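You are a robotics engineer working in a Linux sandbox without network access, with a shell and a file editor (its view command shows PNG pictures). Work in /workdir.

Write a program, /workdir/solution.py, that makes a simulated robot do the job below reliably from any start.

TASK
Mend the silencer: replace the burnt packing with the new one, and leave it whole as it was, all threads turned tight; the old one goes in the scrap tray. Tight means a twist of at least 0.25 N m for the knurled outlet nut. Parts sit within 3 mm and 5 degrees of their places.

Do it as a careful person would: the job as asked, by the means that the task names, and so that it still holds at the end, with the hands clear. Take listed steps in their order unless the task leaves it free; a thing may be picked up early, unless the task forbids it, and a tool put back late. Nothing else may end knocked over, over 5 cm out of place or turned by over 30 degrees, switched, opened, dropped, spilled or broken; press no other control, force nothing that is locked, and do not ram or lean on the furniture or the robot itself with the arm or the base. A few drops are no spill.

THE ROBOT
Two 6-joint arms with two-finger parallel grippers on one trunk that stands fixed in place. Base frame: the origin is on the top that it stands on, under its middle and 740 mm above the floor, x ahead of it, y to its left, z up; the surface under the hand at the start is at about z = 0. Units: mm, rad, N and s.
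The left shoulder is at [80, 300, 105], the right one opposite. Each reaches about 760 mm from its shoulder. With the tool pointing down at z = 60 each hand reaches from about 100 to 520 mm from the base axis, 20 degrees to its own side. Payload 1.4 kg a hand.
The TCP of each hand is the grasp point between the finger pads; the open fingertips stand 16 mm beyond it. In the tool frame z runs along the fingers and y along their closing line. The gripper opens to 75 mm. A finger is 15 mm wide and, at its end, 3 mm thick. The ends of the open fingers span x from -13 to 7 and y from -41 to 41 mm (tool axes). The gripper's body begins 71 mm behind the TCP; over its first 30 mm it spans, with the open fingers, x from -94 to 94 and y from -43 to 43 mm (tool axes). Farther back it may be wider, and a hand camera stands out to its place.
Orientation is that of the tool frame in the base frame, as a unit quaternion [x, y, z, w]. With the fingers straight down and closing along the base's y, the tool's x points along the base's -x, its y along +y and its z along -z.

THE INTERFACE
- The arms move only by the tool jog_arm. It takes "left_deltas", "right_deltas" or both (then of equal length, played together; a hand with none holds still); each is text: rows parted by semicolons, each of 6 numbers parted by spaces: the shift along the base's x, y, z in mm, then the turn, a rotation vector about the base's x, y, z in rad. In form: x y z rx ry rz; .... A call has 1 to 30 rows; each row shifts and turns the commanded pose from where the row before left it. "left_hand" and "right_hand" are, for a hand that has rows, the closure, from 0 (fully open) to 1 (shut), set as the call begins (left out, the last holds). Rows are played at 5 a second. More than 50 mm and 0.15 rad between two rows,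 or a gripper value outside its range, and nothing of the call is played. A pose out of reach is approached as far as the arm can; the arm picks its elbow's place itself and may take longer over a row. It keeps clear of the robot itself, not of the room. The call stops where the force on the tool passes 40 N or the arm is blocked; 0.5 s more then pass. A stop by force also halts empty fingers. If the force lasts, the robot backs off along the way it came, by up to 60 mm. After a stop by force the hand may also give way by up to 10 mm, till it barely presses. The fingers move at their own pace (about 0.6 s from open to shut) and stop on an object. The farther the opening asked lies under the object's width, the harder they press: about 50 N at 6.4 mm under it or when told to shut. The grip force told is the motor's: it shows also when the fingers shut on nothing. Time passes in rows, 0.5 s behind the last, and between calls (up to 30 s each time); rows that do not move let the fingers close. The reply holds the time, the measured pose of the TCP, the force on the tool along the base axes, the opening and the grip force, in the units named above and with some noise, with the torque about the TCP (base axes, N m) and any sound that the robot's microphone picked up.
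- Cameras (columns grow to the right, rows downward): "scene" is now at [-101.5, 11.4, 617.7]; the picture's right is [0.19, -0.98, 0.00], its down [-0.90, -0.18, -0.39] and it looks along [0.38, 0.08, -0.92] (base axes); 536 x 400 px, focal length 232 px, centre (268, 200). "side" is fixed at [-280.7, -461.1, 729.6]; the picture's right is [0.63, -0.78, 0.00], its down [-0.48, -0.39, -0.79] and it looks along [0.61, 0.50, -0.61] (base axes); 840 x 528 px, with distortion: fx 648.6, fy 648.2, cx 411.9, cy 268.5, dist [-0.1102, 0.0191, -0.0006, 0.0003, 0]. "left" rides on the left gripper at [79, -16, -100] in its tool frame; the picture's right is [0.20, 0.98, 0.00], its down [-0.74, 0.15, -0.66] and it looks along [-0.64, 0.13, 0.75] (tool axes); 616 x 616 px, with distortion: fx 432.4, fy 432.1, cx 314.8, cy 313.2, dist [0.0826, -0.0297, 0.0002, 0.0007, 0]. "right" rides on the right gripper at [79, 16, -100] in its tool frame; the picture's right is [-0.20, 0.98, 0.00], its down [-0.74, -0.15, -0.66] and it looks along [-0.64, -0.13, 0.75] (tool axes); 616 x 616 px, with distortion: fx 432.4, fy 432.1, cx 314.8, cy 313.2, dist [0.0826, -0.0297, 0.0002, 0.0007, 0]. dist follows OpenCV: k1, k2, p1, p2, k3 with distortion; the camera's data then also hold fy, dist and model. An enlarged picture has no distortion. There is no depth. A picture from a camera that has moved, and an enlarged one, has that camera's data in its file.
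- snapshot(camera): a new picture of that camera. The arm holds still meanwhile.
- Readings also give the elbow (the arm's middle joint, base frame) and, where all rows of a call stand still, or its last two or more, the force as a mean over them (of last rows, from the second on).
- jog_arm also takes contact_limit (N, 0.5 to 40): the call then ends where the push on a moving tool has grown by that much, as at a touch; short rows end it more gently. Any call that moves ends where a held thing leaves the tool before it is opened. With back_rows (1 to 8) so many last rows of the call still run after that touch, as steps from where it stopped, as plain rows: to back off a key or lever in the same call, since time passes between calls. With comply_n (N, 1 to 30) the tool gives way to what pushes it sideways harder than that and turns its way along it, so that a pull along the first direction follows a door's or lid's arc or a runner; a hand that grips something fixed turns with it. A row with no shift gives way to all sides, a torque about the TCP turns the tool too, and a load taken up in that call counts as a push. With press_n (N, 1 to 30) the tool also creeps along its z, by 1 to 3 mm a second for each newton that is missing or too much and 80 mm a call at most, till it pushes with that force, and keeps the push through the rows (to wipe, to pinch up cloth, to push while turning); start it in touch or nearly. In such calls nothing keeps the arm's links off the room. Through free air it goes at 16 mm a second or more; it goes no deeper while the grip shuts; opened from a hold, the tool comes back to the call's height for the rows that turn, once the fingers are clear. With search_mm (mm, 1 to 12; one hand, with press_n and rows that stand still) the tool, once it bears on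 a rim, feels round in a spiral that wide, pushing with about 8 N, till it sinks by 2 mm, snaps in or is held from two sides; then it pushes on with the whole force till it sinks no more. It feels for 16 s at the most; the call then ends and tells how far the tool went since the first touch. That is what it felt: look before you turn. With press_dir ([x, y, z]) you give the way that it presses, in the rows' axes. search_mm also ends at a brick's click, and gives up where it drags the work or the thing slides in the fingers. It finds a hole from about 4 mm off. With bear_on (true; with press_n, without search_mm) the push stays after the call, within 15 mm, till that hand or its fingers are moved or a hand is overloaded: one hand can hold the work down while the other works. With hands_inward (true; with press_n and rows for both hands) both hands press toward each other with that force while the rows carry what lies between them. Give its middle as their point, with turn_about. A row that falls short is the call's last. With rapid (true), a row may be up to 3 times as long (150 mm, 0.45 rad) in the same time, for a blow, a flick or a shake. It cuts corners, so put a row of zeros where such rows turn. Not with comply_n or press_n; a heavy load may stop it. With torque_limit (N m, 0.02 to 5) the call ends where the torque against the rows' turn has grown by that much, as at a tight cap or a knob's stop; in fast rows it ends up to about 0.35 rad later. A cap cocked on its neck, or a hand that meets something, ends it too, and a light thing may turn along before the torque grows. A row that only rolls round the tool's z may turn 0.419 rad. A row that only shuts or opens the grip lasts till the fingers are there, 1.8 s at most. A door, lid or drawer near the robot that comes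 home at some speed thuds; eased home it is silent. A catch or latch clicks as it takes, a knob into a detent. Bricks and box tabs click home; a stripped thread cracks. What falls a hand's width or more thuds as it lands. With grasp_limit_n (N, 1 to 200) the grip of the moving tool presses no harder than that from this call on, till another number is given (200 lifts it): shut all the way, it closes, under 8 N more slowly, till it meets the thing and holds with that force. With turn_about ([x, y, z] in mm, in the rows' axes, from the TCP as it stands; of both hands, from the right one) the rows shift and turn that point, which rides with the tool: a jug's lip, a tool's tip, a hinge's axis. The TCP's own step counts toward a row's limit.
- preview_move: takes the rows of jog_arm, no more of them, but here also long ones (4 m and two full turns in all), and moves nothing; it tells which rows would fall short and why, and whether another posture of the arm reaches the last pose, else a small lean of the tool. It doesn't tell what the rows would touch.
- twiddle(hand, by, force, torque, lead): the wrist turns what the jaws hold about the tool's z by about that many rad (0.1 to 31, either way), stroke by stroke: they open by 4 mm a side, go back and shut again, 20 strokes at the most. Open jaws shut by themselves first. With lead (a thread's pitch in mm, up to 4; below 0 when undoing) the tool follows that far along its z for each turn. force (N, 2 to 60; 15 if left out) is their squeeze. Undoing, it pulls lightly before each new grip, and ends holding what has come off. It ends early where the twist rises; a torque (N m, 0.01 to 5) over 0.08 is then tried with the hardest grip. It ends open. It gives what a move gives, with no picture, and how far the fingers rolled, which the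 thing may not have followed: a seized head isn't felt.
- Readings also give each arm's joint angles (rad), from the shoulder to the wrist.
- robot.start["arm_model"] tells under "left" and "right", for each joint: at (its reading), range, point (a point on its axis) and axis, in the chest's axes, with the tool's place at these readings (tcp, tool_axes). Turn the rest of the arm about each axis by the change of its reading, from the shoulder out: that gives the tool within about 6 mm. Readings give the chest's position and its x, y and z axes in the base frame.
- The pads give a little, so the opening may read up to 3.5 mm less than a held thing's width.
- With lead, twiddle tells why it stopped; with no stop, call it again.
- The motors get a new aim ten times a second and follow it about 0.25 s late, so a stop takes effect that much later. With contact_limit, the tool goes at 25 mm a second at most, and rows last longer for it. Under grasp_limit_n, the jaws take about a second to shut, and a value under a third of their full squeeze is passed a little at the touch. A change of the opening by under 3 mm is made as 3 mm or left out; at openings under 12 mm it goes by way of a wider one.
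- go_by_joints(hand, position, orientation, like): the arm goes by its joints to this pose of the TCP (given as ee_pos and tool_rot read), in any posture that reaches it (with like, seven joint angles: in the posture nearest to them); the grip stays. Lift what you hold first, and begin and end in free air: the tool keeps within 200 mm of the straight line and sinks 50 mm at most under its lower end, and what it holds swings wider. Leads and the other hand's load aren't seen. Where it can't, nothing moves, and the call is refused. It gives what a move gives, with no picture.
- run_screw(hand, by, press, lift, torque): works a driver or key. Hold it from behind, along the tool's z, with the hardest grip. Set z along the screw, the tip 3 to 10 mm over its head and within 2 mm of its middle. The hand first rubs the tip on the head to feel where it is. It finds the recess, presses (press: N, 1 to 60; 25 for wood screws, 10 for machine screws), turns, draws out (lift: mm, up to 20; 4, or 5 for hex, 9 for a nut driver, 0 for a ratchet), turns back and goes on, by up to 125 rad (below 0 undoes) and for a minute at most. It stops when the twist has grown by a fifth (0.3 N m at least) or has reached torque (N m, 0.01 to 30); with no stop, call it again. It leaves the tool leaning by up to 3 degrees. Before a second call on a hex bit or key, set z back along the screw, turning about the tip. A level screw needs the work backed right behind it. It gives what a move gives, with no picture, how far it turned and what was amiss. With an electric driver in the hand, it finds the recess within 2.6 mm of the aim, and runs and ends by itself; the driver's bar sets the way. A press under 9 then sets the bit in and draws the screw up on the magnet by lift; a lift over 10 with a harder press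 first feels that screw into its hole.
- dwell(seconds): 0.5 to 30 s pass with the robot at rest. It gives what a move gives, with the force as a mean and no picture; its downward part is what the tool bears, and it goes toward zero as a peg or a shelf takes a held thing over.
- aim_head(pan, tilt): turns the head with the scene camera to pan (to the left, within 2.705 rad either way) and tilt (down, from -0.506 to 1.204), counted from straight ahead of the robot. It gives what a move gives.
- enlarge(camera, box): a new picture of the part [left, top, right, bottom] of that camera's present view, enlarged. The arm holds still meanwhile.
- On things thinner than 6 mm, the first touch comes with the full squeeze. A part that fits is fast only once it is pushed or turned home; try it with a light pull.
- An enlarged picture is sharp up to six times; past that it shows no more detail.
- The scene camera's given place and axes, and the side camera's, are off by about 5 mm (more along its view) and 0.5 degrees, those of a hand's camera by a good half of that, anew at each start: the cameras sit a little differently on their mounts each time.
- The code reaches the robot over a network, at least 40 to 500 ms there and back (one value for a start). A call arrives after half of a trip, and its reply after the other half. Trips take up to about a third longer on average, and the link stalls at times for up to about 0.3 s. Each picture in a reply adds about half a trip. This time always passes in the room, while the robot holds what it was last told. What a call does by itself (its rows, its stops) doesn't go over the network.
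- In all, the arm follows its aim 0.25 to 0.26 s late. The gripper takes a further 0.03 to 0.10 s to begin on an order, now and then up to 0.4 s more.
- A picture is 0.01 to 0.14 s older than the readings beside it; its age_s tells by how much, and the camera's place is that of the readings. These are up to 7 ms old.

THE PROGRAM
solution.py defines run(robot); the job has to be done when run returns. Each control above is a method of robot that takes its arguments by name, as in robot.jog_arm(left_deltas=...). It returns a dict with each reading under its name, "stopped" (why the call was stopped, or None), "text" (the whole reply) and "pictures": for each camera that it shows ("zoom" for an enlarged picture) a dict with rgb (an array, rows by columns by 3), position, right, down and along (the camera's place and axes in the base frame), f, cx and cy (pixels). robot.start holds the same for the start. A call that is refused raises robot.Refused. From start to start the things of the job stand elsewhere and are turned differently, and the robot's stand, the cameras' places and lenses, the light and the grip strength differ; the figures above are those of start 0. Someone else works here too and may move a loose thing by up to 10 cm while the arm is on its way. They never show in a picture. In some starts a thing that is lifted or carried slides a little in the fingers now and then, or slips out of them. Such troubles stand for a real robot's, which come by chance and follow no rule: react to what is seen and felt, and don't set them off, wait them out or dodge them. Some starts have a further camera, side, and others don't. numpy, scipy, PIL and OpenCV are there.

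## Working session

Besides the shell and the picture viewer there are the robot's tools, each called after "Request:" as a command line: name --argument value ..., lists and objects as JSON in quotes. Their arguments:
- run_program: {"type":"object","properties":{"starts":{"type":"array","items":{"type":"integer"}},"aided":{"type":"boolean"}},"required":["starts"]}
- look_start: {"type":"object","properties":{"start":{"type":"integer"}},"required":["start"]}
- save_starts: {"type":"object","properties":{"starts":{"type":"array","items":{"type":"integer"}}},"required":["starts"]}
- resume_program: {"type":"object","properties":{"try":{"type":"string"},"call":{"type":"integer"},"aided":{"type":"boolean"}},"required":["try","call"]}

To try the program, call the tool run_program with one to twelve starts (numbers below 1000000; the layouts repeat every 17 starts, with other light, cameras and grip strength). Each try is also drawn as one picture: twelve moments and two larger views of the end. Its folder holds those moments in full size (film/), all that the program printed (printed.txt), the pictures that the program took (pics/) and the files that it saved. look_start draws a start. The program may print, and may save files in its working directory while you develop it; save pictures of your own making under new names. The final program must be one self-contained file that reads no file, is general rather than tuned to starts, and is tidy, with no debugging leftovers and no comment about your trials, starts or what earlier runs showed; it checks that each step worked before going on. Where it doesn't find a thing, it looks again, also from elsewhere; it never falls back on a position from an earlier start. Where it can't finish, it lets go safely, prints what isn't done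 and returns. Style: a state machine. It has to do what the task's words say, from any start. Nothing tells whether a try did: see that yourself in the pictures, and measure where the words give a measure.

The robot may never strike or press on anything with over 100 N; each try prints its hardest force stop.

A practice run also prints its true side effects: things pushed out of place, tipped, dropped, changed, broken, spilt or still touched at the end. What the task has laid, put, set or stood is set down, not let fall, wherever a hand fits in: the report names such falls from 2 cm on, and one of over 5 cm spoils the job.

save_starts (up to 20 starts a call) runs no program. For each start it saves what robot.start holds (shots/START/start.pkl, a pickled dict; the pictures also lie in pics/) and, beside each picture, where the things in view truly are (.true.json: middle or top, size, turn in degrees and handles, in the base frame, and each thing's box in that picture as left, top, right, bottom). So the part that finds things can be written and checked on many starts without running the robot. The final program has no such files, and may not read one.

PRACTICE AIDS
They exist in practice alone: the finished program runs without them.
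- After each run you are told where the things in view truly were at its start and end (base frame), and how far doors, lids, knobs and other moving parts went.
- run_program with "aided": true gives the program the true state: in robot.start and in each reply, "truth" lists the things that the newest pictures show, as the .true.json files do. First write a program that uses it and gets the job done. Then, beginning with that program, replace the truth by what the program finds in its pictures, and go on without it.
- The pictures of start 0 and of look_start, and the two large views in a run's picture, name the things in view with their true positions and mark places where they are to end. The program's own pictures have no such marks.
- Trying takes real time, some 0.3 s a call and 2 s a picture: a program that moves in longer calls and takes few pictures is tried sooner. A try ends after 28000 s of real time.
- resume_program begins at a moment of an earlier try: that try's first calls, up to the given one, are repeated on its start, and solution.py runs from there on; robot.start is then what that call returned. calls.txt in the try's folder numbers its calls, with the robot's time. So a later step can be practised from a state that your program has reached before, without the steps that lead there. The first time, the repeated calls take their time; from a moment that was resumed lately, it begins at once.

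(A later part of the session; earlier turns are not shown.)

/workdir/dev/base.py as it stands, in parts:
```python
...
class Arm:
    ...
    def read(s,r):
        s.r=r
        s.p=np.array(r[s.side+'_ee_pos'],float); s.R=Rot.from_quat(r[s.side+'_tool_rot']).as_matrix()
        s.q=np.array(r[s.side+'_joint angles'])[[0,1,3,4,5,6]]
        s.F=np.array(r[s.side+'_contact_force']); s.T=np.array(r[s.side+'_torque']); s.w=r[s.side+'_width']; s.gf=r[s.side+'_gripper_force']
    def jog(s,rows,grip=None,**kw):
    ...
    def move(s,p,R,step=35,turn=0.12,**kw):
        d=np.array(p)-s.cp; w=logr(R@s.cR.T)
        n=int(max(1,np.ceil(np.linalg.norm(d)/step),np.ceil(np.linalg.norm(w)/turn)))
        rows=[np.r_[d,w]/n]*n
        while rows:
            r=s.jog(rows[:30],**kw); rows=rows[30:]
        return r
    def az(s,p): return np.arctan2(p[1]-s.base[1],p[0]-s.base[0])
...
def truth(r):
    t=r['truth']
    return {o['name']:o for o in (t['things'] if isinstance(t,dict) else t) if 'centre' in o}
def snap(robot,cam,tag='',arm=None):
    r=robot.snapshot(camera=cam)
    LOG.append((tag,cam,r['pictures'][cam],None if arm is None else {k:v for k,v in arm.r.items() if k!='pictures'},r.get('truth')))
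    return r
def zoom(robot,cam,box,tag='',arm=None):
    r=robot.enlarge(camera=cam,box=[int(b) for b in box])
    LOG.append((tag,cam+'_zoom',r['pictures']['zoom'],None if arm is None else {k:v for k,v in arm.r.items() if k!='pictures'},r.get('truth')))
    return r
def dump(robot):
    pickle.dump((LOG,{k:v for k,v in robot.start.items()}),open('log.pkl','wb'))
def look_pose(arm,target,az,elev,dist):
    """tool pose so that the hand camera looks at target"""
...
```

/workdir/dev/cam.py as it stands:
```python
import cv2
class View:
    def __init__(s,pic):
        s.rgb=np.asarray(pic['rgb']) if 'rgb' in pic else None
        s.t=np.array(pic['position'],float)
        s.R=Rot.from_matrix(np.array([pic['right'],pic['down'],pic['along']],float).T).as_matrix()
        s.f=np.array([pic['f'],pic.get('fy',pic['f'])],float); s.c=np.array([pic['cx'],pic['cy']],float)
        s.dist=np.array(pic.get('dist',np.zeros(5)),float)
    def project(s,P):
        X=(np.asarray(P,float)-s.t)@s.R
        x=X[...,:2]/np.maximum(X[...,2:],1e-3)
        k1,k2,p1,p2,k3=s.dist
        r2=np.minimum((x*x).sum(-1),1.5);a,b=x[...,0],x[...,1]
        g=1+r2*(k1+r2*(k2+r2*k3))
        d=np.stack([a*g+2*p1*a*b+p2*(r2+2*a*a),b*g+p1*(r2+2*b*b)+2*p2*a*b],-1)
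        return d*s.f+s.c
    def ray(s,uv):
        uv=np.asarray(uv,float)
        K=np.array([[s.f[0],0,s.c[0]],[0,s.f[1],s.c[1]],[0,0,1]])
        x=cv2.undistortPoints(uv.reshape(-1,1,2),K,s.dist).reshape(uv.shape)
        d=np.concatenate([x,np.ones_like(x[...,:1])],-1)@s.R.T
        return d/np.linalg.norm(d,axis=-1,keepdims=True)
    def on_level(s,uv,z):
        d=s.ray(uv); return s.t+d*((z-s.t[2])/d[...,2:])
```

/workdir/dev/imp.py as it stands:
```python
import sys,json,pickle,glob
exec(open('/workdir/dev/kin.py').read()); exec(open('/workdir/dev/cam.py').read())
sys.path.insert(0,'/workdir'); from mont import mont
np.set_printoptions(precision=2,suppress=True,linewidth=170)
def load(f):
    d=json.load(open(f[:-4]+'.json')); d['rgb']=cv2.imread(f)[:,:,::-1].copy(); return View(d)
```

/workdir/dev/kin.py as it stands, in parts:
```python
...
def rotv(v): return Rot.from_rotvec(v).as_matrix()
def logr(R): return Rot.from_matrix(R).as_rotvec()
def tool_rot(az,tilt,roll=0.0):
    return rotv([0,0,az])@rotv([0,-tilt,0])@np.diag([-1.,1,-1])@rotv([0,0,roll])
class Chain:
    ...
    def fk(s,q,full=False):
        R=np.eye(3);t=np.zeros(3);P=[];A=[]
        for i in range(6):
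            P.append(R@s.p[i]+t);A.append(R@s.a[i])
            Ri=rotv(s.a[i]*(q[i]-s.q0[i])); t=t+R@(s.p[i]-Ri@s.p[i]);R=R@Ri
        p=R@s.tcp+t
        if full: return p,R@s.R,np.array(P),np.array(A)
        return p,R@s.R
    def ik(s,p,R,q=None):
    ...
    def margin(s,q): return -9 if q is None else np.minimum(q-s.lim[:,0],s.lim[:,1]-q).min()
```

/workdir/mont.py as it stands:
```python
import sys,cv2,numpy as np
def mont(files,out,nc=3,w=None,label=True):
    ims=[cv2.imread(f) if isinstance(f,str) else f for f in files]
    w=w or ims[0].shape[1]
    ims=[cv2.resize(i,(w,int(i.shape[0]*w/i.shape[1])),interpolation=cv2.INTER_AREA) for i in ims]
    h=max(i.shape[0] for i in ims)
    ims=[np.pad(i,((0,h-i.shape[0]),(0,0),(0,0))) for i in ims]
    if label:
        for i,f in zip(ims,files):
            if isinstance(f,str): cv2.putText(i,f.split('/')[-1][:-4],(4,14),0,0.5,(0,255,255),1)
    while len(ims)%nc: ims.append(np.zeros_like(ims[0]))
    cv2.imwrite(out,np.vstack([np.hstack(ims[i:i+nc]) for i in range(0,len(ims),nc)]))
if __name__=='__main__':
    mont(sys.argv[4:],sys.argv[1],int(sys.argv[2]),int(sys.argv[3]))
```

View /workdir/view/a.png

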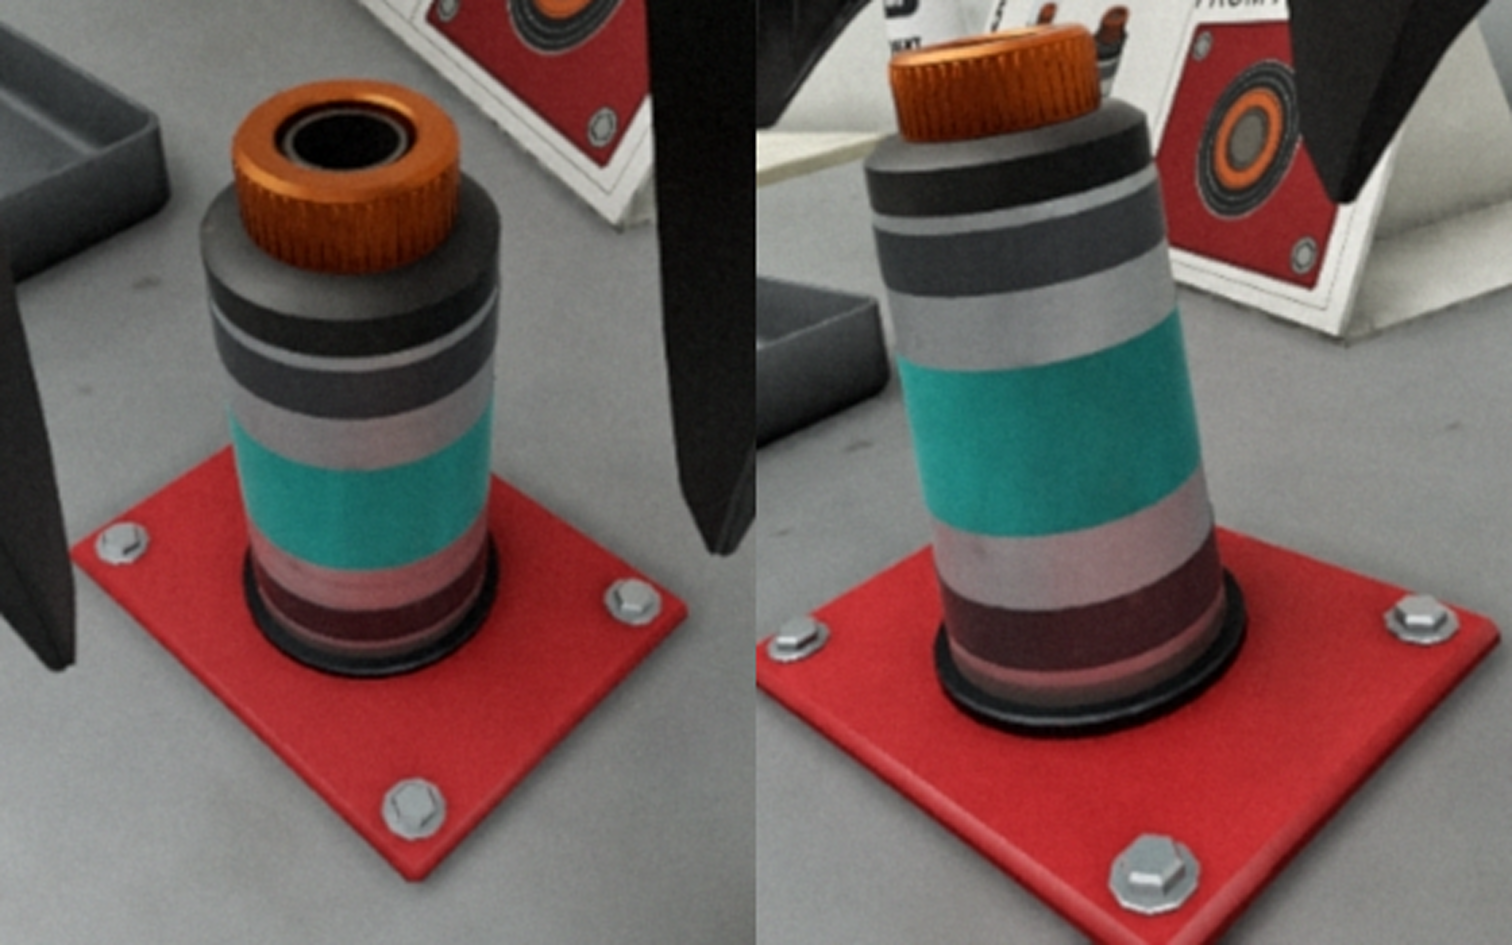

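```bash
cd /workdir; cat > dev/fit0.py <<'E'
def channels(rgb):
    a=cv2.GaussianBlur(rgb.astype(np.float32),(0,0),0.7); s=a.sum(2)+30
    r,g,b=a[...,0],a[...,1],a[...,2]
    return {'red':(r-g)/s*2,'teal':(g-r)/s*2,'orange':(r-b)/s*2,'light':np.log(s)*0.5,'redabs':(r-g)/150,'tealabs':(g-r)/100,'orangeabs':(r-b)/150,'lin':s/400}
def ring(eye,r,z,chan,inner,nr=1.0,nz=0.0,lo=0.25,n=40,c=(0,0)):
    a=np.arange(n)*2*np.pi/n; u=np.c_[np.cos(a),np.sin(a),0*a]; ez=np.array([0,0,1.])
    P=u*r+[c[0],c[1],z]; d=eye-P; d/=np.linalg.norm(d,axis=1)[:,None]
    ok=((u*nr+ez*nz)*d).sum(1)>lo
    return [P,np.c_[-u[:,1],u[:,0],0*a],u*inner[0]+ez*inner[1],ok,chan]
def flank(eye,r,z0,z1,chan,sg=1,n=8):
    a0=np.arctan2(eye[1],eye[0]); da=np.arccos(min(1,r/np.hypot(eye[0],eye[1])))
    a=np.repeat([a0+da,a0-da],n); u=np.c_[np.cos(a),np.sin(a),0*a]
    P=u*r; P[:,2]=np.tile(np.linspace(z0,z1,n),2)
    return [P,np.tile([0,0,1.],(2*n,1)),-u*sg,np.ones(2*n,bool),chan]
def hidden(eye,P,r,z0,z1):
    t=np.linspace(0.01,0.7,60)[:,None,None]; X=P+(eye-P)*t
    return ((np.hypot(X[...,0],X[...,1])<r)&(X[...,2]>z0)&(X[...,2]<z1)).any(0)
def model(g,eye):
    S=[];hx,hy=g['hx'],g['hy']
    for n,h,l in (((1,0),hx,hy),((-1,0),hx,hy),((0,1),hy,hx),((0,-1),hy,hx)):
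        n=np.array([*n,0.]);t=np.array([-n[1],n[0],0])
        near=(eye-n*h)@n>0
        P=n*h+np.linspace(-1,1,16)[:,None]*t*(l-5)+[0,0,g['zb'] if near else g['zt']]
        S.append([P,np.tile(t,(16,1)),np.tile(-n+([0,0,1] if near else [0,0,-1]),(16,1)),~hidden(eye,P,33,0,135),'redabs'])
    for sx in (1,-1):
        for sy in (1,-1):
            s=ring(eye,g['wr'],g['wz'],'redabs',(1,0),lo=-0.2,n=12,c=(sx*g['bx'],sy*g['by'])); s[3]&=~hidden(eye,s[0],33,0,135);S.append(s)
    R=g['R']
    S+=[ring(eye,R,59-g['teal'],'tealabs',(0,1)),ring(eye,R,59+g['teal'],'tealabs',(0,-1)),flank(eye,R,46,72,'tealabs')]
    S+=[ring(eye,R,59+g['d0'],'lin',(0,-1)),ring(eye,R,59-g['d0'],'lin',(0,1)),ring(eye,R,59+g['d1'],'lin',(0,1)),ring(eye,R,g['capz'],'lin',(0,-1))]
    S+=[flank(eye,g['nr'],119,129,'orangeabs',n=5),ring(eye,g['nr'],g['nz0'],'orangeabs',(0,1))]
    S+=[ring(eye,g['nr']-0.7,g['nz1'],'orangeabs',(-1,-1),nr=-1,lo=0.3)]
    return S
def search(v,ch,P,T,I,chan,L):
    u=v.project(P); t=v.project(P+T*0.1)-u; t/=np.linalg.norm(t,axis=1)[:,None]+1e-9
    n=np.c_[-t[:,1],t[:,0]]; n*=np.sign(((v.project(P+I*0.1)-u)*n).sum(1))[:,None]
    k=np.arange(-L-1,L+1.01,0.5)
    prof=0
    for o in (-1.5,0,1.5):
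        X=(u[:,None]+n[:,None]*k[None,:,None]+t[:,None]*o).astype(np.float32)
        prof=prof+cv2.remap(ch[chan],X[...,0],X[...,1],cv2.INTER_LINEAR,borderMode=cv2.BORDER_REPLICATE)/3
    d=prof[:,4:]-prof[:,:-4]; k=k[2:-2]
    i=np.clip((d*np.exp(-0.5*(k/L)**2)).argmax(1),1,len(k)-2); r=np.arange(len(P))
    a,b,c=d[r,i-1],d[r,i],d[r,i+1]
    off=k[i]+0.5*np.clip(0.5*(a-c)/np.minimum(a-2*b+c,-1e-6),-1,1)
    h,w=v.rgb.shape[:2]
    ok=(b>0.06)&(u[:,0]>3)&(u[:,1]>3)&(u[:,0]<w-3)&(u[:,1]<h-3)
    return u+n*off[:,None],n,ok
E
cat > dev/ba.py <<'E'
exec(open('/workdir/dev/imp.py').read());exec(open('/workdir/dev/fit0.py').read())
from scipy.optimize import least_squares
import copy
G=dict(hx=48,hy=63,zb=0.5,zt=4,wr=6.5,wz=4.5,bx=38,by=53,R=29,teal=15,d0=30,d1=42,capz=104,nr=20.5,nz0=116,nz1=133)
def moved(v,x):
    w=copy.copy(v); w.R=rotv(x[3:])@v.R; w.t=rotv(x[3:])@(v.t-[0,0,60])+[0,0,60]+x[:3]; return w
def match(v,ch,g,L):
    M=[]
    for P,T,I,ok,chan in model(g,v.t):
        u,n,o=search(v,ch,P,T,I,chan,L); M.append((u,n,ok&o))
    return M
def resid(v,g,M,eye):
    return np.concatenate([((v.project(s[0])-u)*n).sum(1)[ok] for s,(u,n,ok) in zip(model(g,eye),M)])
def track(v,g):
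    ch=channels(v.rgb)
    m=(ch['teal']>0.25).astype(np.uint8); n,lab,st,ce=cv2.connectedComponentsWithStats(m); k=1+st[1:,4].argmax()
    e=v.t*[1,1,0];e=e/np.linalg.norm(e)
    a=v.ray(ce[k]);b=np.array([0,0,59])+e*22-v.t;b/=np.linalg.norm(b); v.R=rotv(np.cross(a,b))@v.R
    for L in (20,12,8,5,3,3):
        M=match(v,ch,g,L); P=np.vstack([s[0][m[2]] for s,m in zip(model(g,v.t),M)]);U=np.vstack([m[0][m[2]] for m in M]);N=np.vstack([m[1][m[2]] for m in M])
        r=least_squares(lambda x:((moved(v,x).project(P)-U)*N).sum(1),np.zeros(6),loss='cauchy',f_scale=L/5,x_scale=[1,1,1,.01,.01,.01]); v=moved(v,r.x)
    return v,ch,np.median(np.abs(r.fun))
def draw(v,g):
    im=v.rgb[:,:,::-1].copy()
    for s in model(g,v.t):
        for u in v.project(s[0][s[3]]): cv2.circle(im,(int(u[0]*16),int(u[1]*16)),16,(0,255,255),-1,cv2.LINE_AA,4)
    return im
if __name__=='__main__':
    L,start=pickle.load(open(sys.argv[1]+'/log.pkl','rb'))
    c=np.array([o['centre'] for o in start['truth'] if o['name']=='silencer can'][0])*[1,1,0]
    V=[];g=dict(G)
    for tag,cam,pic,r,tr in L:
        v0=View(pic);v0.t=v0.t-c; v,ch,e=track(copy.copy(v0),g); V.append([v,ch,v0,cam,r])
    keys=[k for k in g if k not in('d1',)]
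    for it in range(3):
        Ms=[match(v[0],v[1],g,3) for v in V]
        A=np.zeros((len(keys),)*2);b=np.zeros(len(keys))
        for v,M in zip(V,Ms):
            r0=resid(v[0],g,M,v[0].t); w=1/np.sqrt(1+(r0/0.5)**2)
            Jp=np.array([(resid(moved(v[0],np.eye(6)[i]*1e-4),g,M,v[0].t)-r0)/1e-4 for i in range(6)]).T*w[:,None]
            Jg=np.array([(resid(v[0],{**g,k:g[k]+1e-3},M,v[0].t)-r0)/1e-3 for k in keys]).T*w[:,None]
            Q=np.linalg.qr(Jp)[0]; Jg-=Q@(Q.T@Jg); A+=Jg.T@Jg;b-=Jg.T@(r0*w)
        pr=np.array([1e5 if k=='R' else 0.1 for k in keys])
        d=np.linalg.solve(A+np.diag(pr),b)
        for k,x in zip(keys,d): g[k]+=x
        for v in V: v[0],_,e=track(v[0],g)
        print({k:round(float(x),2) for k,x in g.items()},e)
    out=[]
    for v,ch,v0,cam,r in V:
        p=np.array(r[cam+'_ee_pos'])-c;R=Rot.from_quat(r[cam+'_tool_rot']).as_matrix()
        dR=v.R@v0.R.T; pt=v.t+dR@(p-v0.t)
        print(cam[0],'dcam',v.t-v0.t,'dtcp',pt-p,'dR base',np.degrees(logr(dR)),'tool',R.T@np.degrees(logr(dR)))
        out.append((cam,r,pt+c,dR@R))
    pickle.dump((out,start['arm_model']),open(sys.argv[1]+'/poses.pkl','wb'))
    mont([draw(v[0],g) for v in V[1::4]],'view/a.png',3)
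E
time python3 dev/ba.py runs/003_start2
```

```text
{'hx': 49.23, 'hy': 64.11, 'zb': 1.78, 'zt': 4.36, 'wr': 6.54, 'wz': 6.09, 'bx': 38.62, 'by': 53.58, 'R': 29.0, 'teal': 15.78, 'd0': 29.92, 'd1': 42.0, 'capz': 104.15, 'nr': 20.45, 'nz0': 116.46, 'nz1': 132.67} 0.14494783233040506
{'hx': 49.51, 'hy': 64.44, 'zb': 2.16, 'zt': 4.71, 'wr': 6.64, 'wz': 6.47, 'bx': 38.83, 'by': 53.83, 'R': 29.0, 'teal': 15.84, 'd0': 29.92, 'd1': 42.0, 'capz': 104.18, 'nr': 20.43, 'nz0': 116.53, 'nz1': 132.53} 0.09926514455204917
{'hx': 49.56, 'hy': 64.52, 'zb': 2.23, 'zt': 4.76, 'wr': 6.67, 'wz': 6.54, 'bx': 38.87, 'by': 53.89, 'R': 29.0, 'teal': 15.85, 'd0': 29.92, 'd1': 42.0, 'capz': 104.18, 'nr': 20.41, 'nz0': 116.54, 'nz1': 132.48} 0.0850449195358662
r dcam [-0.44 -3.8   0.89] dtcp [ 1.31 -8.78 -1.28] dR base [-1.3   0.7  -2.65] tool [0.31 1.47 2.63]
r dcam [ 0.04 -3.34  0.86] dtcp [ 1.65 -8.26 -1.43] dR base [-1.34  0.75 -2.56] tool [0.29 1.54 2.55]
r dcam [-0.81 -3.51  1.22] dtcp [ 1.15 -7.36 -1.19] dR base [-1.33  0.87 -2.47] tool [-0.3   1.5   2.51]
r dcam [ 1.39 -3.07  0.39] dtcp [ 2.2  -8.78 -1.51] dR base [-1.31  0.69 -2.64] tool [0.74 1.39 2.58]
r dcam [-0.38 -3.7   0.01] dtcp [ 1.32 -7.99 -3.27] dR base [-1.06  1.4  -2.39] tool [0.2  1.63 2.47]
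r dcam [-1.37 -3.98  0.59] dtcp [ 0.8  -7.24 -2.73] dR base [-1.18  1.65 -2.4 ] tool [-0.4   1.54  2.71]
r dcam [ 1.08 -3.84 -0.88] dtcp [ 2.18 -9.04 -3.68] dR base [-0.92  1.16 -2.51] tool [0.78 1.47 2.39]
r dcam [-0.57 -3.72 -0.83] dtcp [ 1.51 -7.36 -5.21] dR base [-0.84  2.15 -2.19] tool [0.1  1.85 2.59]
r dcam [-1.15 -3.65 -1.55] dtcp [ 1.37 -6.65 -6.38] dR base [-0.73  2.51 -1.94] tool [0.11 1.93 2.62]
r dcam [-2.06 -3.45 -0.71] dtcp [ 1.   -5.97 -4.93] dR base [-0.87  2.6  -2.19] tool [-0.29  1.6   3.11]
r dcam [ 1.11 -4.48 -1.9 ] dtcp [ 2.81 -8.43 -6.14] dR base [-0.62  1.92 -2.04] tool [0.64 1.81 2.14]
r dcam [-0.44 -3.23  0.73] dtcp [ 1.17 -8.1  -1.51] dR base [-1.32  0.73 -2.54] tool [0.28 1.5  2.53]
l dcam [11.32  5.27  1.64] dtcp [ 7.28 11.34 -4.81] dR base [ 3.95  1.92 -0.67] tool [0.34 4.38 0.66]
l dcam [11.74  5.62  1.42] dtcp [ 7.6  11.81 -5.12] dR base [ 4.02  1.94 -0.71] tool [0.34 4.45 0.7 ]
l dcam [12.76  7.02  0.26] dtcp [ 9.13 13.28 -5.72] dR base [ 4.21  1.78 -0.7 ] tool [-1.2   4.39  0.81]
l dcam [9.98 3.88 1.33] dtcp [ 5.16  9.87 -4.79] dR base [ 3.76  2.13 -0.87] tool [1.88 3.92 0.73]
l dcam [10.74  7.91 -0.09] dtcp [ 7.01 12.36 -8.53] dR base [ 4.12  1.98 -0.77] tool [0.56 4.55 0.66]
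l dcam [12.28 10.08 -1.53] dtcp [ 9.08 14.58 -9.56] dR base [ 4.57  1.67 -0.89] tool [-1.18  4.61  1.35]
l dcam [8.39 5.71 0.1 ] dtcp [ 3.89  9.8  -7.41] dR base [ 3.6   2.34 -0.88] tool [2.21 3.78 0.13]
l dcam [ 9.47  9.05 -2.05] dtcp [  6.56  11.32 -11.82] dR base [ 4.18  2.   -0.78] tool [0.68 4.63 0.47]
l dcam [ 8.79  9.47 -4.27] dtcp [  6.16   9.98 -14.53] dR base [ 4.25  1.91 -1.  ] tool [0.86 4.65 0.58]
l dcam [11.82 12.4  -4.48] dtcp [  9.49  13.56 -14.41] dR base [ 4.9   1.48 -0.98] tool [-0.66  4.82  1.87]
l dcam [ 6.7   6.59 -2.8 ] dtcp [  3.65   7.87 -11.21] dR base [ 3.39  2.37 -0.87] tool [ 2.02  3.67 -0.55]
l dcam [11.23  5.45  1.45] dtcp [ 7.09 11.42 -4.96] dR base [ 3.9   1.94 -0.72] tool [0.41 4.34 0.69]
real	0m9.691s
user	0m9.384s
sys	0m0.501s
```

```bash
cd /workdir; cat > dev/cal.py <<'E'
exec(open('/workdir/dev/imp.py').read())
from scipy.optimize import least_squares
out,model=pickle.load(open(sys.argv[1]+'/poses.pkl','rb'))
for side in ('right','left'):
    ch=Chain(model[side],np.array([0,0,105.]))
    D=[o for o in out if o[0]==side]
    Q=[np.array(o[1][side+'_joint angles'])[ch.idx] for o in D]
    print('fk check',np.abs([ch.fk(q)[0]-o[1][side+'_ee_pos'] for q,o in zip(Q,D)]).max(0))
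    def res(x,mode):
        r=[]
        for q,o in zip(Q,D):
            p,R,P,A=ch.fk(q,True)
            dq=np.radians(x[:6])
            if mode>0:
                com=[(P[1]+P[2])/2,(P[2]+P[3])/2,P[4],P[5]+R[:,2]*30];ms=[1.4,1.0,0.8,0.9]
                tau=np.array([sum(m*9.81e-3*np.cross(c-P[j],[0,0,-1])@A[j] for k,(c,m) in enumerate(zip(com,ms)) if k+1>=j or k==3 or (k==2 and j<=4)) for j in range(6)])
                dq=dq+np.radians(tau*x[12:18])
            p2,R2=ch.fk(q+dq)
            p2=p2+R2@x[6:9]; R2=R2@rotv(np.radians(x[9:12]))
            pr=np.array(o[1][side+'_ee_pos'])
            r.append(np.r_[p2+pr-p-o[2],np.degrees(logr(R2@o[3].T))*3])
        return np.array(r)
    for mode in (0,1):
        s=least_squares(lambda x:np.r_[res(x,mode).ravel(),x[:6]/2*.3,x[6:9]/2.5*.3,x[9:12]/0.3*.3,x[12:]/1*.3],np.zeros(18))
        r=res(s.x,mode);r[:,3:]/=3
        print(side,mode,s.x,'rms',np.sqrt((r**2).mean(0)))
    print(r)
E
python3 dev/cal.py runs/003_start2
```

```text
fk check [0.48 0.28 0.37]
right 0 [-0.4  -0.01  0.45  0.91  0.6   2.01  0.11 -5.    0.47 -0.24  0.26  0.1   0.    0.    0.    0.    0.    0.  ] rms [0.35 0.28 0.49 0.12 0.16 0.1 ]
right 1 [-0.52  0.18 -0.63  1.13  0.55  1.89  0.27 -4.59  1.85 -0.24  0.23  0.09  0.   -0.04  0.12  0.15  0.33  0.  ] rms [0.3  0.26 0.25 0.08 0.09 0.1 ]
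[[ 0.23  0.58 -0.1   0.02  0.13  0.15]
 [ 0.06 -0.18  0.14  0.01  0.1  -0.02]
 [ 0.41 -0.22 -0.07 -0.01  0.02  0.  ]
 [-0.56 -0.26  0.16  0.23 -0.01  0.05]
 [-0.12  0.07 -0.11 -0.08  0.06 -0.16]
 [-0.13  0.39 -0.43 -0.06  0.03 -0.05]
 [-0.24 -0.03  0.44 -0.03 -0.05  0.09]
 [-0.16 -0.03 -0.07 -0.09 -0.01 -0.18]
 [ 0.36 -0.18 -0.04  0.01 -0.06 -0.13]
 [-0.32  0.35 -0.35  0.01 -0.08  0.01]
 [-0.2  -0.    0.4  -0.06 -0.2  -0.05]
 [ 0.39 -0.09  0.11  0.07  0.1   0.01]]
fk check [0.44 0.56 0.61]
left 0 [-0.7   1.21  0.28  2.83  0.67 -1.69 -4.36  6.66  1.16  0.45  0.11 -0.04  0.    0.    0.    0.    0.    0.  ] rms [0.63 0.64 1.59 0.17 0.24 0.28]
left 1 [-1.07  1.53 -3.73  3.    0.52 -1.99 -3.54  5.04  2.03  0.41  0.56 -0.01 -0.   -0.06  0.62 -0.41 -2.37  0.  ] rms [0.45 0.46 0.62 0.15 0.18 0.26]
[[ 0.24 -0.05  0.05 -0.03  0.2  -0.19]
 [-0.    0.31 -0.01 -0.12  0.25 -0.22]
 [-0.43  0.79  0.67 -0.37  0.16 -0.07]
 [ 0.81  0.05 -0.5   0.06  0.16 -0.04]
 [-0.83 -0.86 -0.05  0.05  0.21 -0.11]
 [-0.4   0.05  0.87 -0.2  -0.19  0.21]
 [-0.07 -0.71 -1.12 -0.02 -0.06 -0.05]
 [-0.51 -0.41 -0.45  0.09 -0.03  0.04]
 [ 0.37  0.53  0.06  0.25 -0.2   0.49]
 [-0.27  0.23  1.11  0.06 -0.29  0.54]
 [-0.14 -0.22 -0.7   0.06 -0.05  0.24]
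 [ 0.43 -0.24  0.12 -0.06  0.21 -0.25]]
```

```bash
cd /workdir; python3 -c "
exec(open('dev/imp.py').read())
ims=[]
for s in range(17):
    d=pickle.load(open(f'shots/{s}/start.pkl','rb'))
    for side in ('right','left'):
        v=View(d['pictures'][side]);R=Rot.from_quat(d[side+'_tool_rot']).as_matrix();p=np.array(d[side+'_ee_pos'])
        if s<6: print(s,side,R.T@(v.t-p),(R.T@v.R).T.ravel(),v.f,v.c,v.dist[:2],v.rgb.shape)
        if side=='right':
            im=v.rgb[:,:,::-1].copy()
            for y in (37.5,-37.5,40.5,-40.5):
                for x in (-3,3):
                    u=v.project(p+R@[x,y,16]);cv2.circle(im,(int(u[0]),int(u[1])),2,(0,0,255),-1)
            ims.append(im[170:420,100:560])
mont(ims[:12],'view/a.png',3)
"

```

```text
0 right [  77.64   15.81 -100.4 ] [-0.2   0.98  0.   -0.74 -0.15 -0.66 -0.64 -0.13  0.75] [432.4 432.1] [314.8 313.2] [ 0.08 -0.03] (616, 616, 3)
0 left [  79.09  -16.06 -100.4 ] [ 0.2   0.98  0.   -0.74  0.15 -0.66 -0.64  0.13  0.75] [432.4 432.1] [314.8 313.2] [ 0.08 -0.03] (616, 616, 3)
1 right [  79.39   15.72 -100.37] [-0.2   0.98  0.   -0.74 -0.15 -0.66 -0.64 -0.13  0.75] [432.4 432.1] [314.8 313.2] [ 0.08 -0.03] (616, 616, 3)
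1 left [  78.27  -15.85 -100.  ] [ 0.2   0.98 -0.   -0.74  0.15 -0.66 -0.64  0.13  0.75] [432.4 432.1] [314.8 313.2] [ 0.08 -0.03] (616, 616, 3)
2 right [ 79.76  16.72 -99.91] [-0.2   0.98  0.   -0.74 -0.15 -0.66 -0.64 -0.13  0.75] [432.4 432.1] [314.8 313.2] [ 0.08 -0.03] (616, 616, 3)
2 left [ 78.48 -16.36 -99.89] [ 0.2   0.98 -0.   -0.74  0.15 -0.66 -0.64  0.13  0.75] [432.4 432.1] [314.8 313.2] [ 0.08 -0.03] (616, 616, 3)
3 right [  79.05   15.51 -100.23] [-0.2   0.98  0.   -0.74 -0.15 -0.66 -0.64 -0.13  0.75] [432.4 432.1] [314.8 313.2] [ 0.08 -0.03] (616, 616, 3)
3 left [ 78.82 -16.1  -99.96] [ 0.2   0.98  0.   -0.74  0.15 -0.66 -0.64  0.13  0.75] [432.4 432.1] [314.8 313.2] [ 0.08 -0.03] (616, 616, 3)
4 right [  79.63   16.7  -100.04] [-0.2   0.98 -0.   -0.74 -0.15 -0.66 -0.64 -0.13  0.75] [432.4 432.1] [314.8 313.2] [ 0.08 -0.03] (616, 616, 3)
4 left [  78.48  -16.36 -100.04] [ 0.2   0.98  0.   -0.74  0.15 -0.66 -0.64  0.13  0.75] [432.4 432.1] [314.8 313.2] [ 0.08 -0.03] (616, 616, 3)
5 right [  77.45   17.26 -100.27] [-0.2   0.98  0.   -0.74 -0.15 -0.66 -0.64 -0.14  0.75] [432.4 432.1] [314.8 313.2] [ 0.08 -0.03] (616, 616, 3)
5 left [  79.09  -16.66 -100.09] [ 0.2   0.98  0.   -0.74  0.15 -0.66 -0.64  0.13  0.75] [432.4 432.1] [314.8 313.2] [ 0.08 -0.03] (616, 616, 3)
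```

View /workdir/view/a.png

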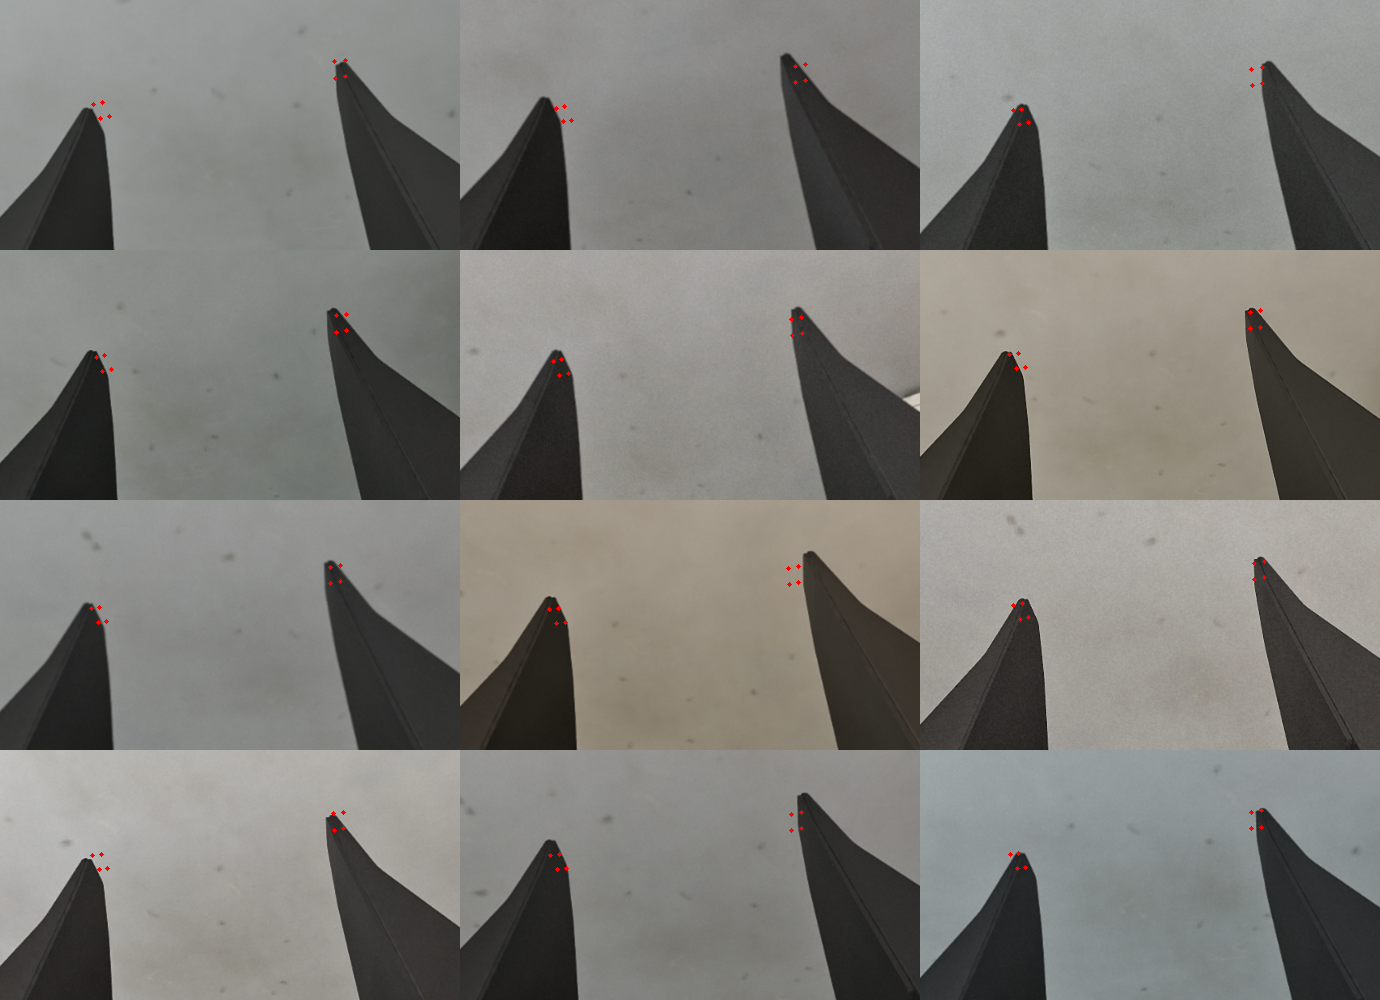

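```bash
cd /workdir; cat > dev/base2.py <<'E'
class CArm(Arm):
    dq=np.zeros(6)
    def true(s):
        p0,R0=s.chain.fk(s.q);p1,R1=s.chain.fk(s.q+s.dq)
        return s.p+p1-p0,R1@R0.T@s.R
    def toread(s,p,R):
        q=s.chain.ik(np.array(p,float),R,s.q)
        m=s.chain.margin(q-s.dq)
        if m<0.01: print('   margin',m)
        return s.chain.fk(q-s.dq)
    def go(s,p,R,fix=1,**kw):
        a,b=s.toread(p,R); r=s.move(a,b,**kw)
        for _ in range(fix):
            s.jog([np.r_[a-s.p,logr(b@s.R.T)]])
        return r
    def path(s,poses,**kw):
        rows=[];cp,cR=s.cp,s.cR
        for p,R in poses:
            a,b=s.toread(p,R); rows.append(np.r_[a-cp,logr(b@cR.T)]);cp,cR=a,b
        return s.jog(rows,**kw)
    def hand(s,g,n=3,**kw): return s.jog([np.zeros(6)]*n,grip=g,**kw)
    def show(s,t=''):
        p,R=s.true()
        print(t,'t%.0f'%s.r['clock'],np.round(p,1),'dp',np.round(s.p-s.cp,1),'dR',np.round(np.degrees(logr(s.R@s.cR.T)),1),'F',s.F,'T',s.T,'w',s.w,s.gf)
def tell(r,names=('nut','cap','can','burnt','new')):
    print('    ',[(n.split()[-1],o['centre'],o['yaw'],o['tilt']) for n,o in truth(r).items() if any(k in n for k in names) and 'spray' not in n])
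E
cat > dev/e2.py <<'E'
def run(robot):
    c=np.array([290,-50,0.])
    a=CArm(robot,'right'); a.dq=np.radians([-0.4,0,0.45,0.91,0.6,2.01]); az=a.az(c)
    b=CArm(robot,'left'); b.dq=np.radians([-0.7,1.21,0.28,2.83,0.67,-1.69])
    b.move(b.base+[260,0,150],tool_rot(0,0.1)); b.move(b.base+[230,0,230],tool_rot(0,0.4))
    b.go(*look_pose(b,c+[0,0,120],b.az(c),np.radians(10),330),fix=0)
    a.move(a.base+[260,0,150],tool_rot(0,0.1)); a.move(a.base+[230,0,200],tool_rot(0,0.3))
    a.go(c+[0,0,175],tool_rot(az,0.25),fix=0)
    a.go(c+[0,0,148],tool_rot(az,0),fix=0)
    a.go(c+[0,0,133],tool_rot(az,0)); a.show()
    tell(snap(robot,'right','',a)); zoom(robot,'left',[230,230,400,400],'',b)
    a.hand(1.0,6,grasp_limit_n=30); a.show()
    tell(snap(robot,'right','',a)); zoom(robot,'left',[230,230,400,400],'',b)
    for k in range(1,7):
        a.path([(c+[0,0,133],tool_rot(az,0,-0.08*k))]); a.show()
    tell(snap(robot,'right','',a))
    for k in range(3):
        r=robot.twiddle(hand='right',by=-4.0,force=25,lead=-2.0); a.read(r); a.show()
        print([l for l in r['text'].split('\n') if not l.startswith(('clock','left_','right_','chest','head','truth'))])
        tell(snap(robot,'right','',a)); zoom(robot,'left',[230,230,400,400],'',b)
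    dump(robot)
E
cat dev/kin.py dev/base.py dev/base2.py dev/e2.py > solution.py
```

```text
(no output)
```

Request:
run_program --starts '[2]' --aided true

```text
start 2: the program ran to its end; ended at 208 s after 30 calls; force stops 0; side effects: none; picture: runs/004_start2/film.png
truly, at the start (base frame, mm): new packing middle [258.0, -215.0, 25.0], turned -13.0 degrees; silencer can middle [290.0, -50.0, 59.0], turned -90.0 degrees; silencer end cap middle [290.0, -50.0, 106.0], turned -90.0 degrees; knurled outlet nut middle [290.0, -50.0, 124.0], turned -90.0 degrees; scrap tray top [300.0, 210.0, 4.0], turned -90.0 degrees; scrap tray middle [300.0, 210.0, 18.0], turned -90.0 degrees; leaflet middle [612.0, 174.0, 133.0], turned -107.0 degrees; spray can middle [710.0, 550.0, 105.0], turned -114.0 degrees
truly, at the end (base frame, mm): new packing middle [258.0, -215.0, 25.0], turned -13.0 degrees; silencer can middle [290.0, -50.0, 59.0], turned -90.0 degrees; silencer end cap middle [290.0, -49.0, 106.0], turned -93.0 degrees; knurled outlet nut middle [290.0, -50.0, 125.0], turned -1.0 degrees; scrap tray top [300.0, 210.0, 4.0], turned -90.0 degrees; scrap tray middle [300.0, 210.0, 18.0], turned -90.0 degrees; leaflet middle [612.0, 174.0, 133.0], turned -107.0 degrees
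 t14 [289.7 -50.1 132.8] dp [-0.6 -0.2 -0.3] dR [-0.1 -0.1 -0. ] F [0.4 1.2 0.2] T [ 0.    0.   -0.02] w 75.0 0.0
     [('packing', [258.0, -215.0, 25.0], -13.0, 90), ('can', [290.0, -50.0, 59.0], -90.0, 0), ('cap', [290.0, -50.0, 106.0], -90.0, 0), ('nut', [290.0, -50.0, 124.0], -90.0, 0)]
 t18 [289.4 -50.2 132.7] dp [-0.9 -0.3 -0.4] dR [-0.2  0.1 -0.2] F [-1.   0.8 -0.5] T [-0.11 -0.3   0.03] w 39.1 28.7
     [('packing', [258.0, -215.0, 25.0], -13.0, 90), ('can', [290.0, -50.0, 59.0], -90.0, 0), ('cap', [290.0, -50.0, 106.0], -90.0, 0), ('nut', [290.0, -50.0, 124.0], -90.0, 0)]
 t20 [288.5 -49.3 133. ] dp [-1.5  0.7  0. ] dR [-0.1  0.1 -2.4] F [0.4 0.5 0.3] T [-0.08 -0.24 -0.37] w 39.1 28.8
 t21 [288.7 -49.1 133.2] dp [-1.4  0.8  0.2] dR [ 0.  -0.  -1.7] F [2.7 3.1 2.7] T [-0.13  0.06 -0.22] w 39.1 28.5
 t22 [288.9 -49.4 133. ] dp [-1.2  0.5 -0. ] dR [-0.1  0.1 -1.5] F [-0.5 -0.2  0.5] T [ 0.01 -0.43 -0.1 ] w 39.1 28.1
 t23 [289.  -49.3 133.1] dp [-1.1  0.7  0.1] dR [-0.1  0.1 -1. ] F [0.7 2.1 0.1] T [ 0.04 -0.51 -0.08] w 39.1 28.9
 t24 [289.  -49.2 133.4] dp [-1.   0.7  0.4] dR [ 0.2 -0.2 -0.8] F [5.2 5.9 3.6] T [-0.17  0.26 -0.14] w 38.8 28.6
 t25 [288.5 -49.1 133.1] dp [-1.6  0.9  0.1] dR [ 0.   0.1 -1. ] F [4.5 4.7 3.2] T [-0.18 -0.04 -0.07] w 38.8 28.1
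     [('packing', [258.0, -215.0, 25.0], -13.0, 90), ('can', [290.0, -50.0, 59.0], -90.0, 0), ('cap', [290.0, -50.0, 106.0], -90.0, 0), ('nut', [290.0, -50.0, 125.0], -63.0, 0)]
 t84 [285.6 -47.9 127.4] dp [-6.1  4.3 -4.4] dR [-1.  -2.  95.6] F [0.4 0.  0.2] T [ 0.02 -0.01  0.  ] w 75.0 0.1
['fingers rolled: -1.1', 'strokes: 4']
     [('packing', [258.0, -215.0, 25.0], -13.0, 90), ('can', [290.0, -50.0, 59.0], -90.0, 0), ('cap', [289.0, -50.0, 106.0], -90.0, 0), ('nut', [290.0, -50.0, 125.0], -1.0, 0)]
 t145 [284.4 -47.4 123.6] dp [-7.3  4.8 -8.3] dR [-1.9 -2.  96.5] F [0.5 1.3 0.9] T [-0.02  0.   -0.03] w 75.0 0.1
['fingers rolled: -0.052', 'strokes: 3']
     [('packing', [258.0, -215.0, 25.0], -13.0, 90), ('can', [290.0, -50.0, 59.0], -90.0, 0), ('cap', [290.0, -49.0, 106.0], -91.0, 0), ('nut', [290.0, -50.0, 125.0], -1.0, 0)]
 t207 [279.6 -44.9 122.1] dp [-12.3   7.3  -9.9] dR [-3.2 -1.4 98.1] F [ 0.4 -0.5  0.2] T [0. 0. 0.] w 75.0 0.1
['fingers rolled: -0.052', 'strokes: 3']
     [('packing', [258.0, -215.0, 25.0], -13.0, 90), ('can', [290.0, -50.0, 59.0], -90.0, 0), ('cap', [290.0, -49.0, 106.0], -93.0, 0), ('nut', [290.0, -50.0, 125.0], -1.0, 0)]
```

```bash
cd /workdir; ls runs/004_start2/pics/*.png | tr '\n' ' '; python3 mont.py view/a.png 4 420 $(ls runs/004_start2/pics/0[0-9][1-9]*.png runs/004_start2/pics/0[1-9]0*.png| sort | head -8)
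```

```text
runs/004_start2/pics/000_left.png runs/004_start2/pics/000_right.png runs/004_start2/pics/000_scene.png runs/004_start2/pics/000_side.png runs/004_start2/pics/012_right.png runs/004_start2/pics/013_zoom.png runs/004_start2/pics/016_right.png runs/004_start2/pics/017_zoom.png runs/004_start2/pics/025_right.png runs/004_start2/pics/028_right.png runs/004_start2/pics/029_zoom.png runs/004_start2/pics/032_right.png runs/004_start2/pics/033_zoom.png runs/004_start2/pics/036_right.png runs/004_start2/pics/037_zoom.png ls: cannot access 'runs/004_start2/pics/0[1-9]0*.png': No such file or directory
```

View /workdir/view/a.png

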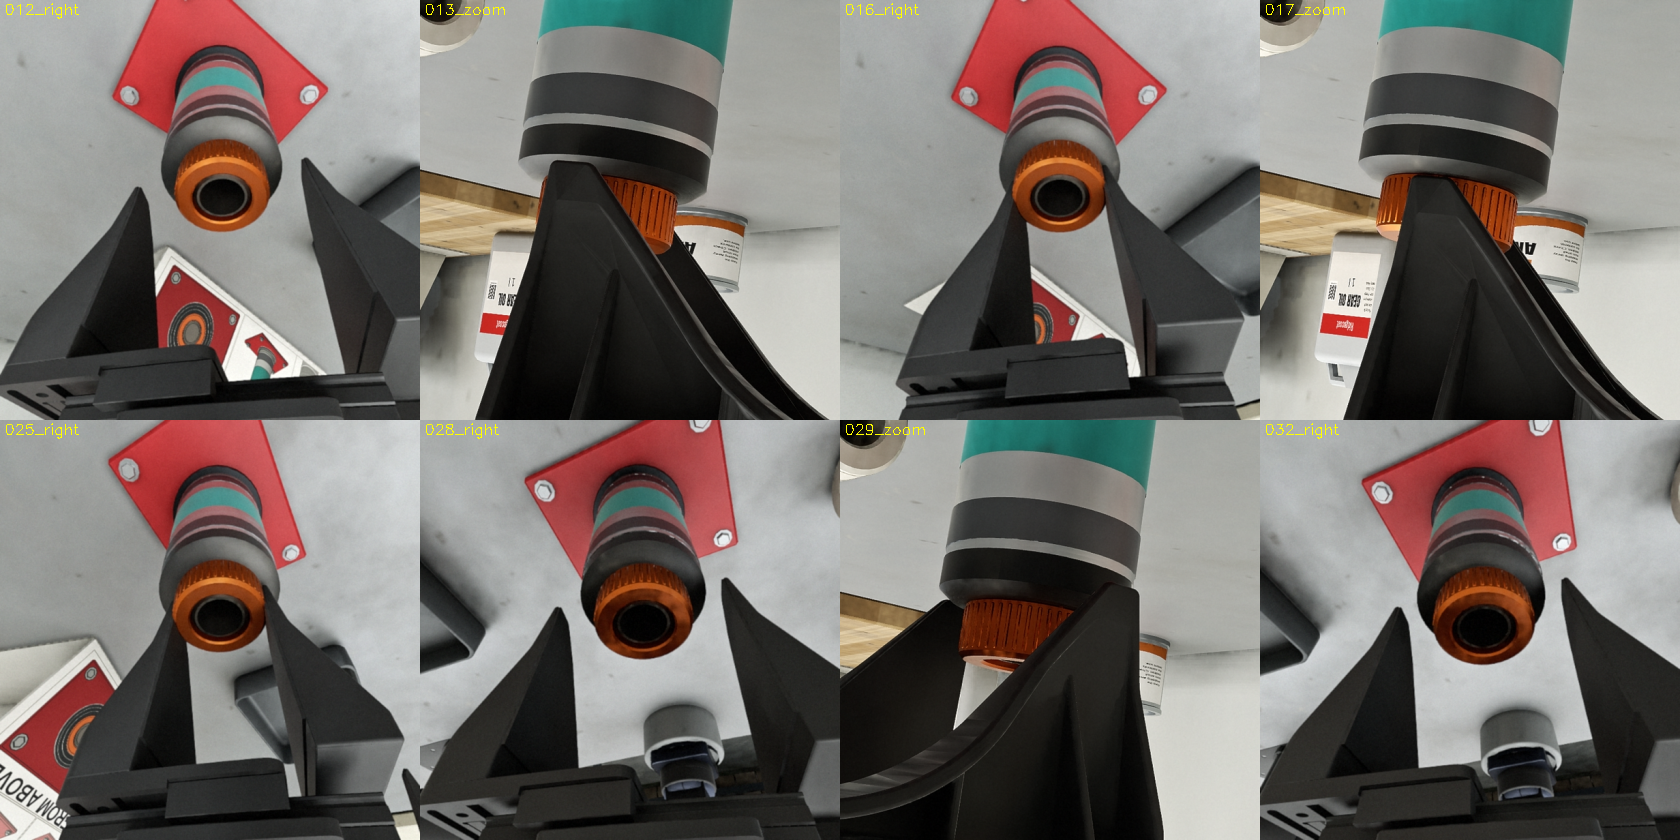

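```bash
cd /workdir; cat > dev/e3.py <<'E'
def run(robot):
    c=np.array([290,-50,0.])
    a=CArm(robot,'right'); a.dq=np.radians([-0.4,0,0.45,0.91,0.6,2.01]); az=a.az(c)
    b=CArm(robot,'left'); b.dq=np.radians([-0.7,1.21,0.28,2.83,0.67,-1.69])
    b.move(b.base+[260,0,150],tool_rot(0,0.1)); b.move(b.base+[230,0,230],tool_rot(0,0.4))
    b.go(*look_pose(b,c+[0,0,130],b.az(c),np.radians(10),350),fix=0)
    a.move(a.base+[260,0,150],tool_rot(0,0.1)); a.move(a.base+[230,0,200],tool_rot(0,0.3))
    a.go(c+[0,0,175],tool_rot(az,0.25),fix=0)
    a.go(c+[0,0,148],tool_rot(az,0),fix=0)
    z=134.
    for k in range(8):
        a.path([(c+[0,0,z],tool_rot(az,0,r)) for r in (np.linspace(0,1.57,12) if k==0 else np.linspace(-1.57,1.57,24))],grip=0.2)
        a.hand(1.0,4,grasp_limit_n=25)
        a.path([(c+[0,0,z+(1.57-r)/6.28*2],tool_rot(az,0,r)) for r in np.linspace(1.57,-1.57,24)[1:]]); a.show()
        z+=1
        a.jog([[0,0,3,0,0,0]]*2); a.show('  pull')
        r=snap(robot,'right','',a); tell(r,('nut',)); zoom(robot,'left',[240,240,390,390],'',b)
        nz=truth(r)['knurled outlet nut']['centre'][2]
        if a.true()[0][2]-z>4: break
        a.jog([[0,0,-3,0,0,0]]*2)
        a.hand(0.2,2)
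        z=nz+10
    dump(robot)
E
cat dev/kin.py dev/base.py dev/base2.py dev/e3.py > solution.py
```

```text
(no output)
```

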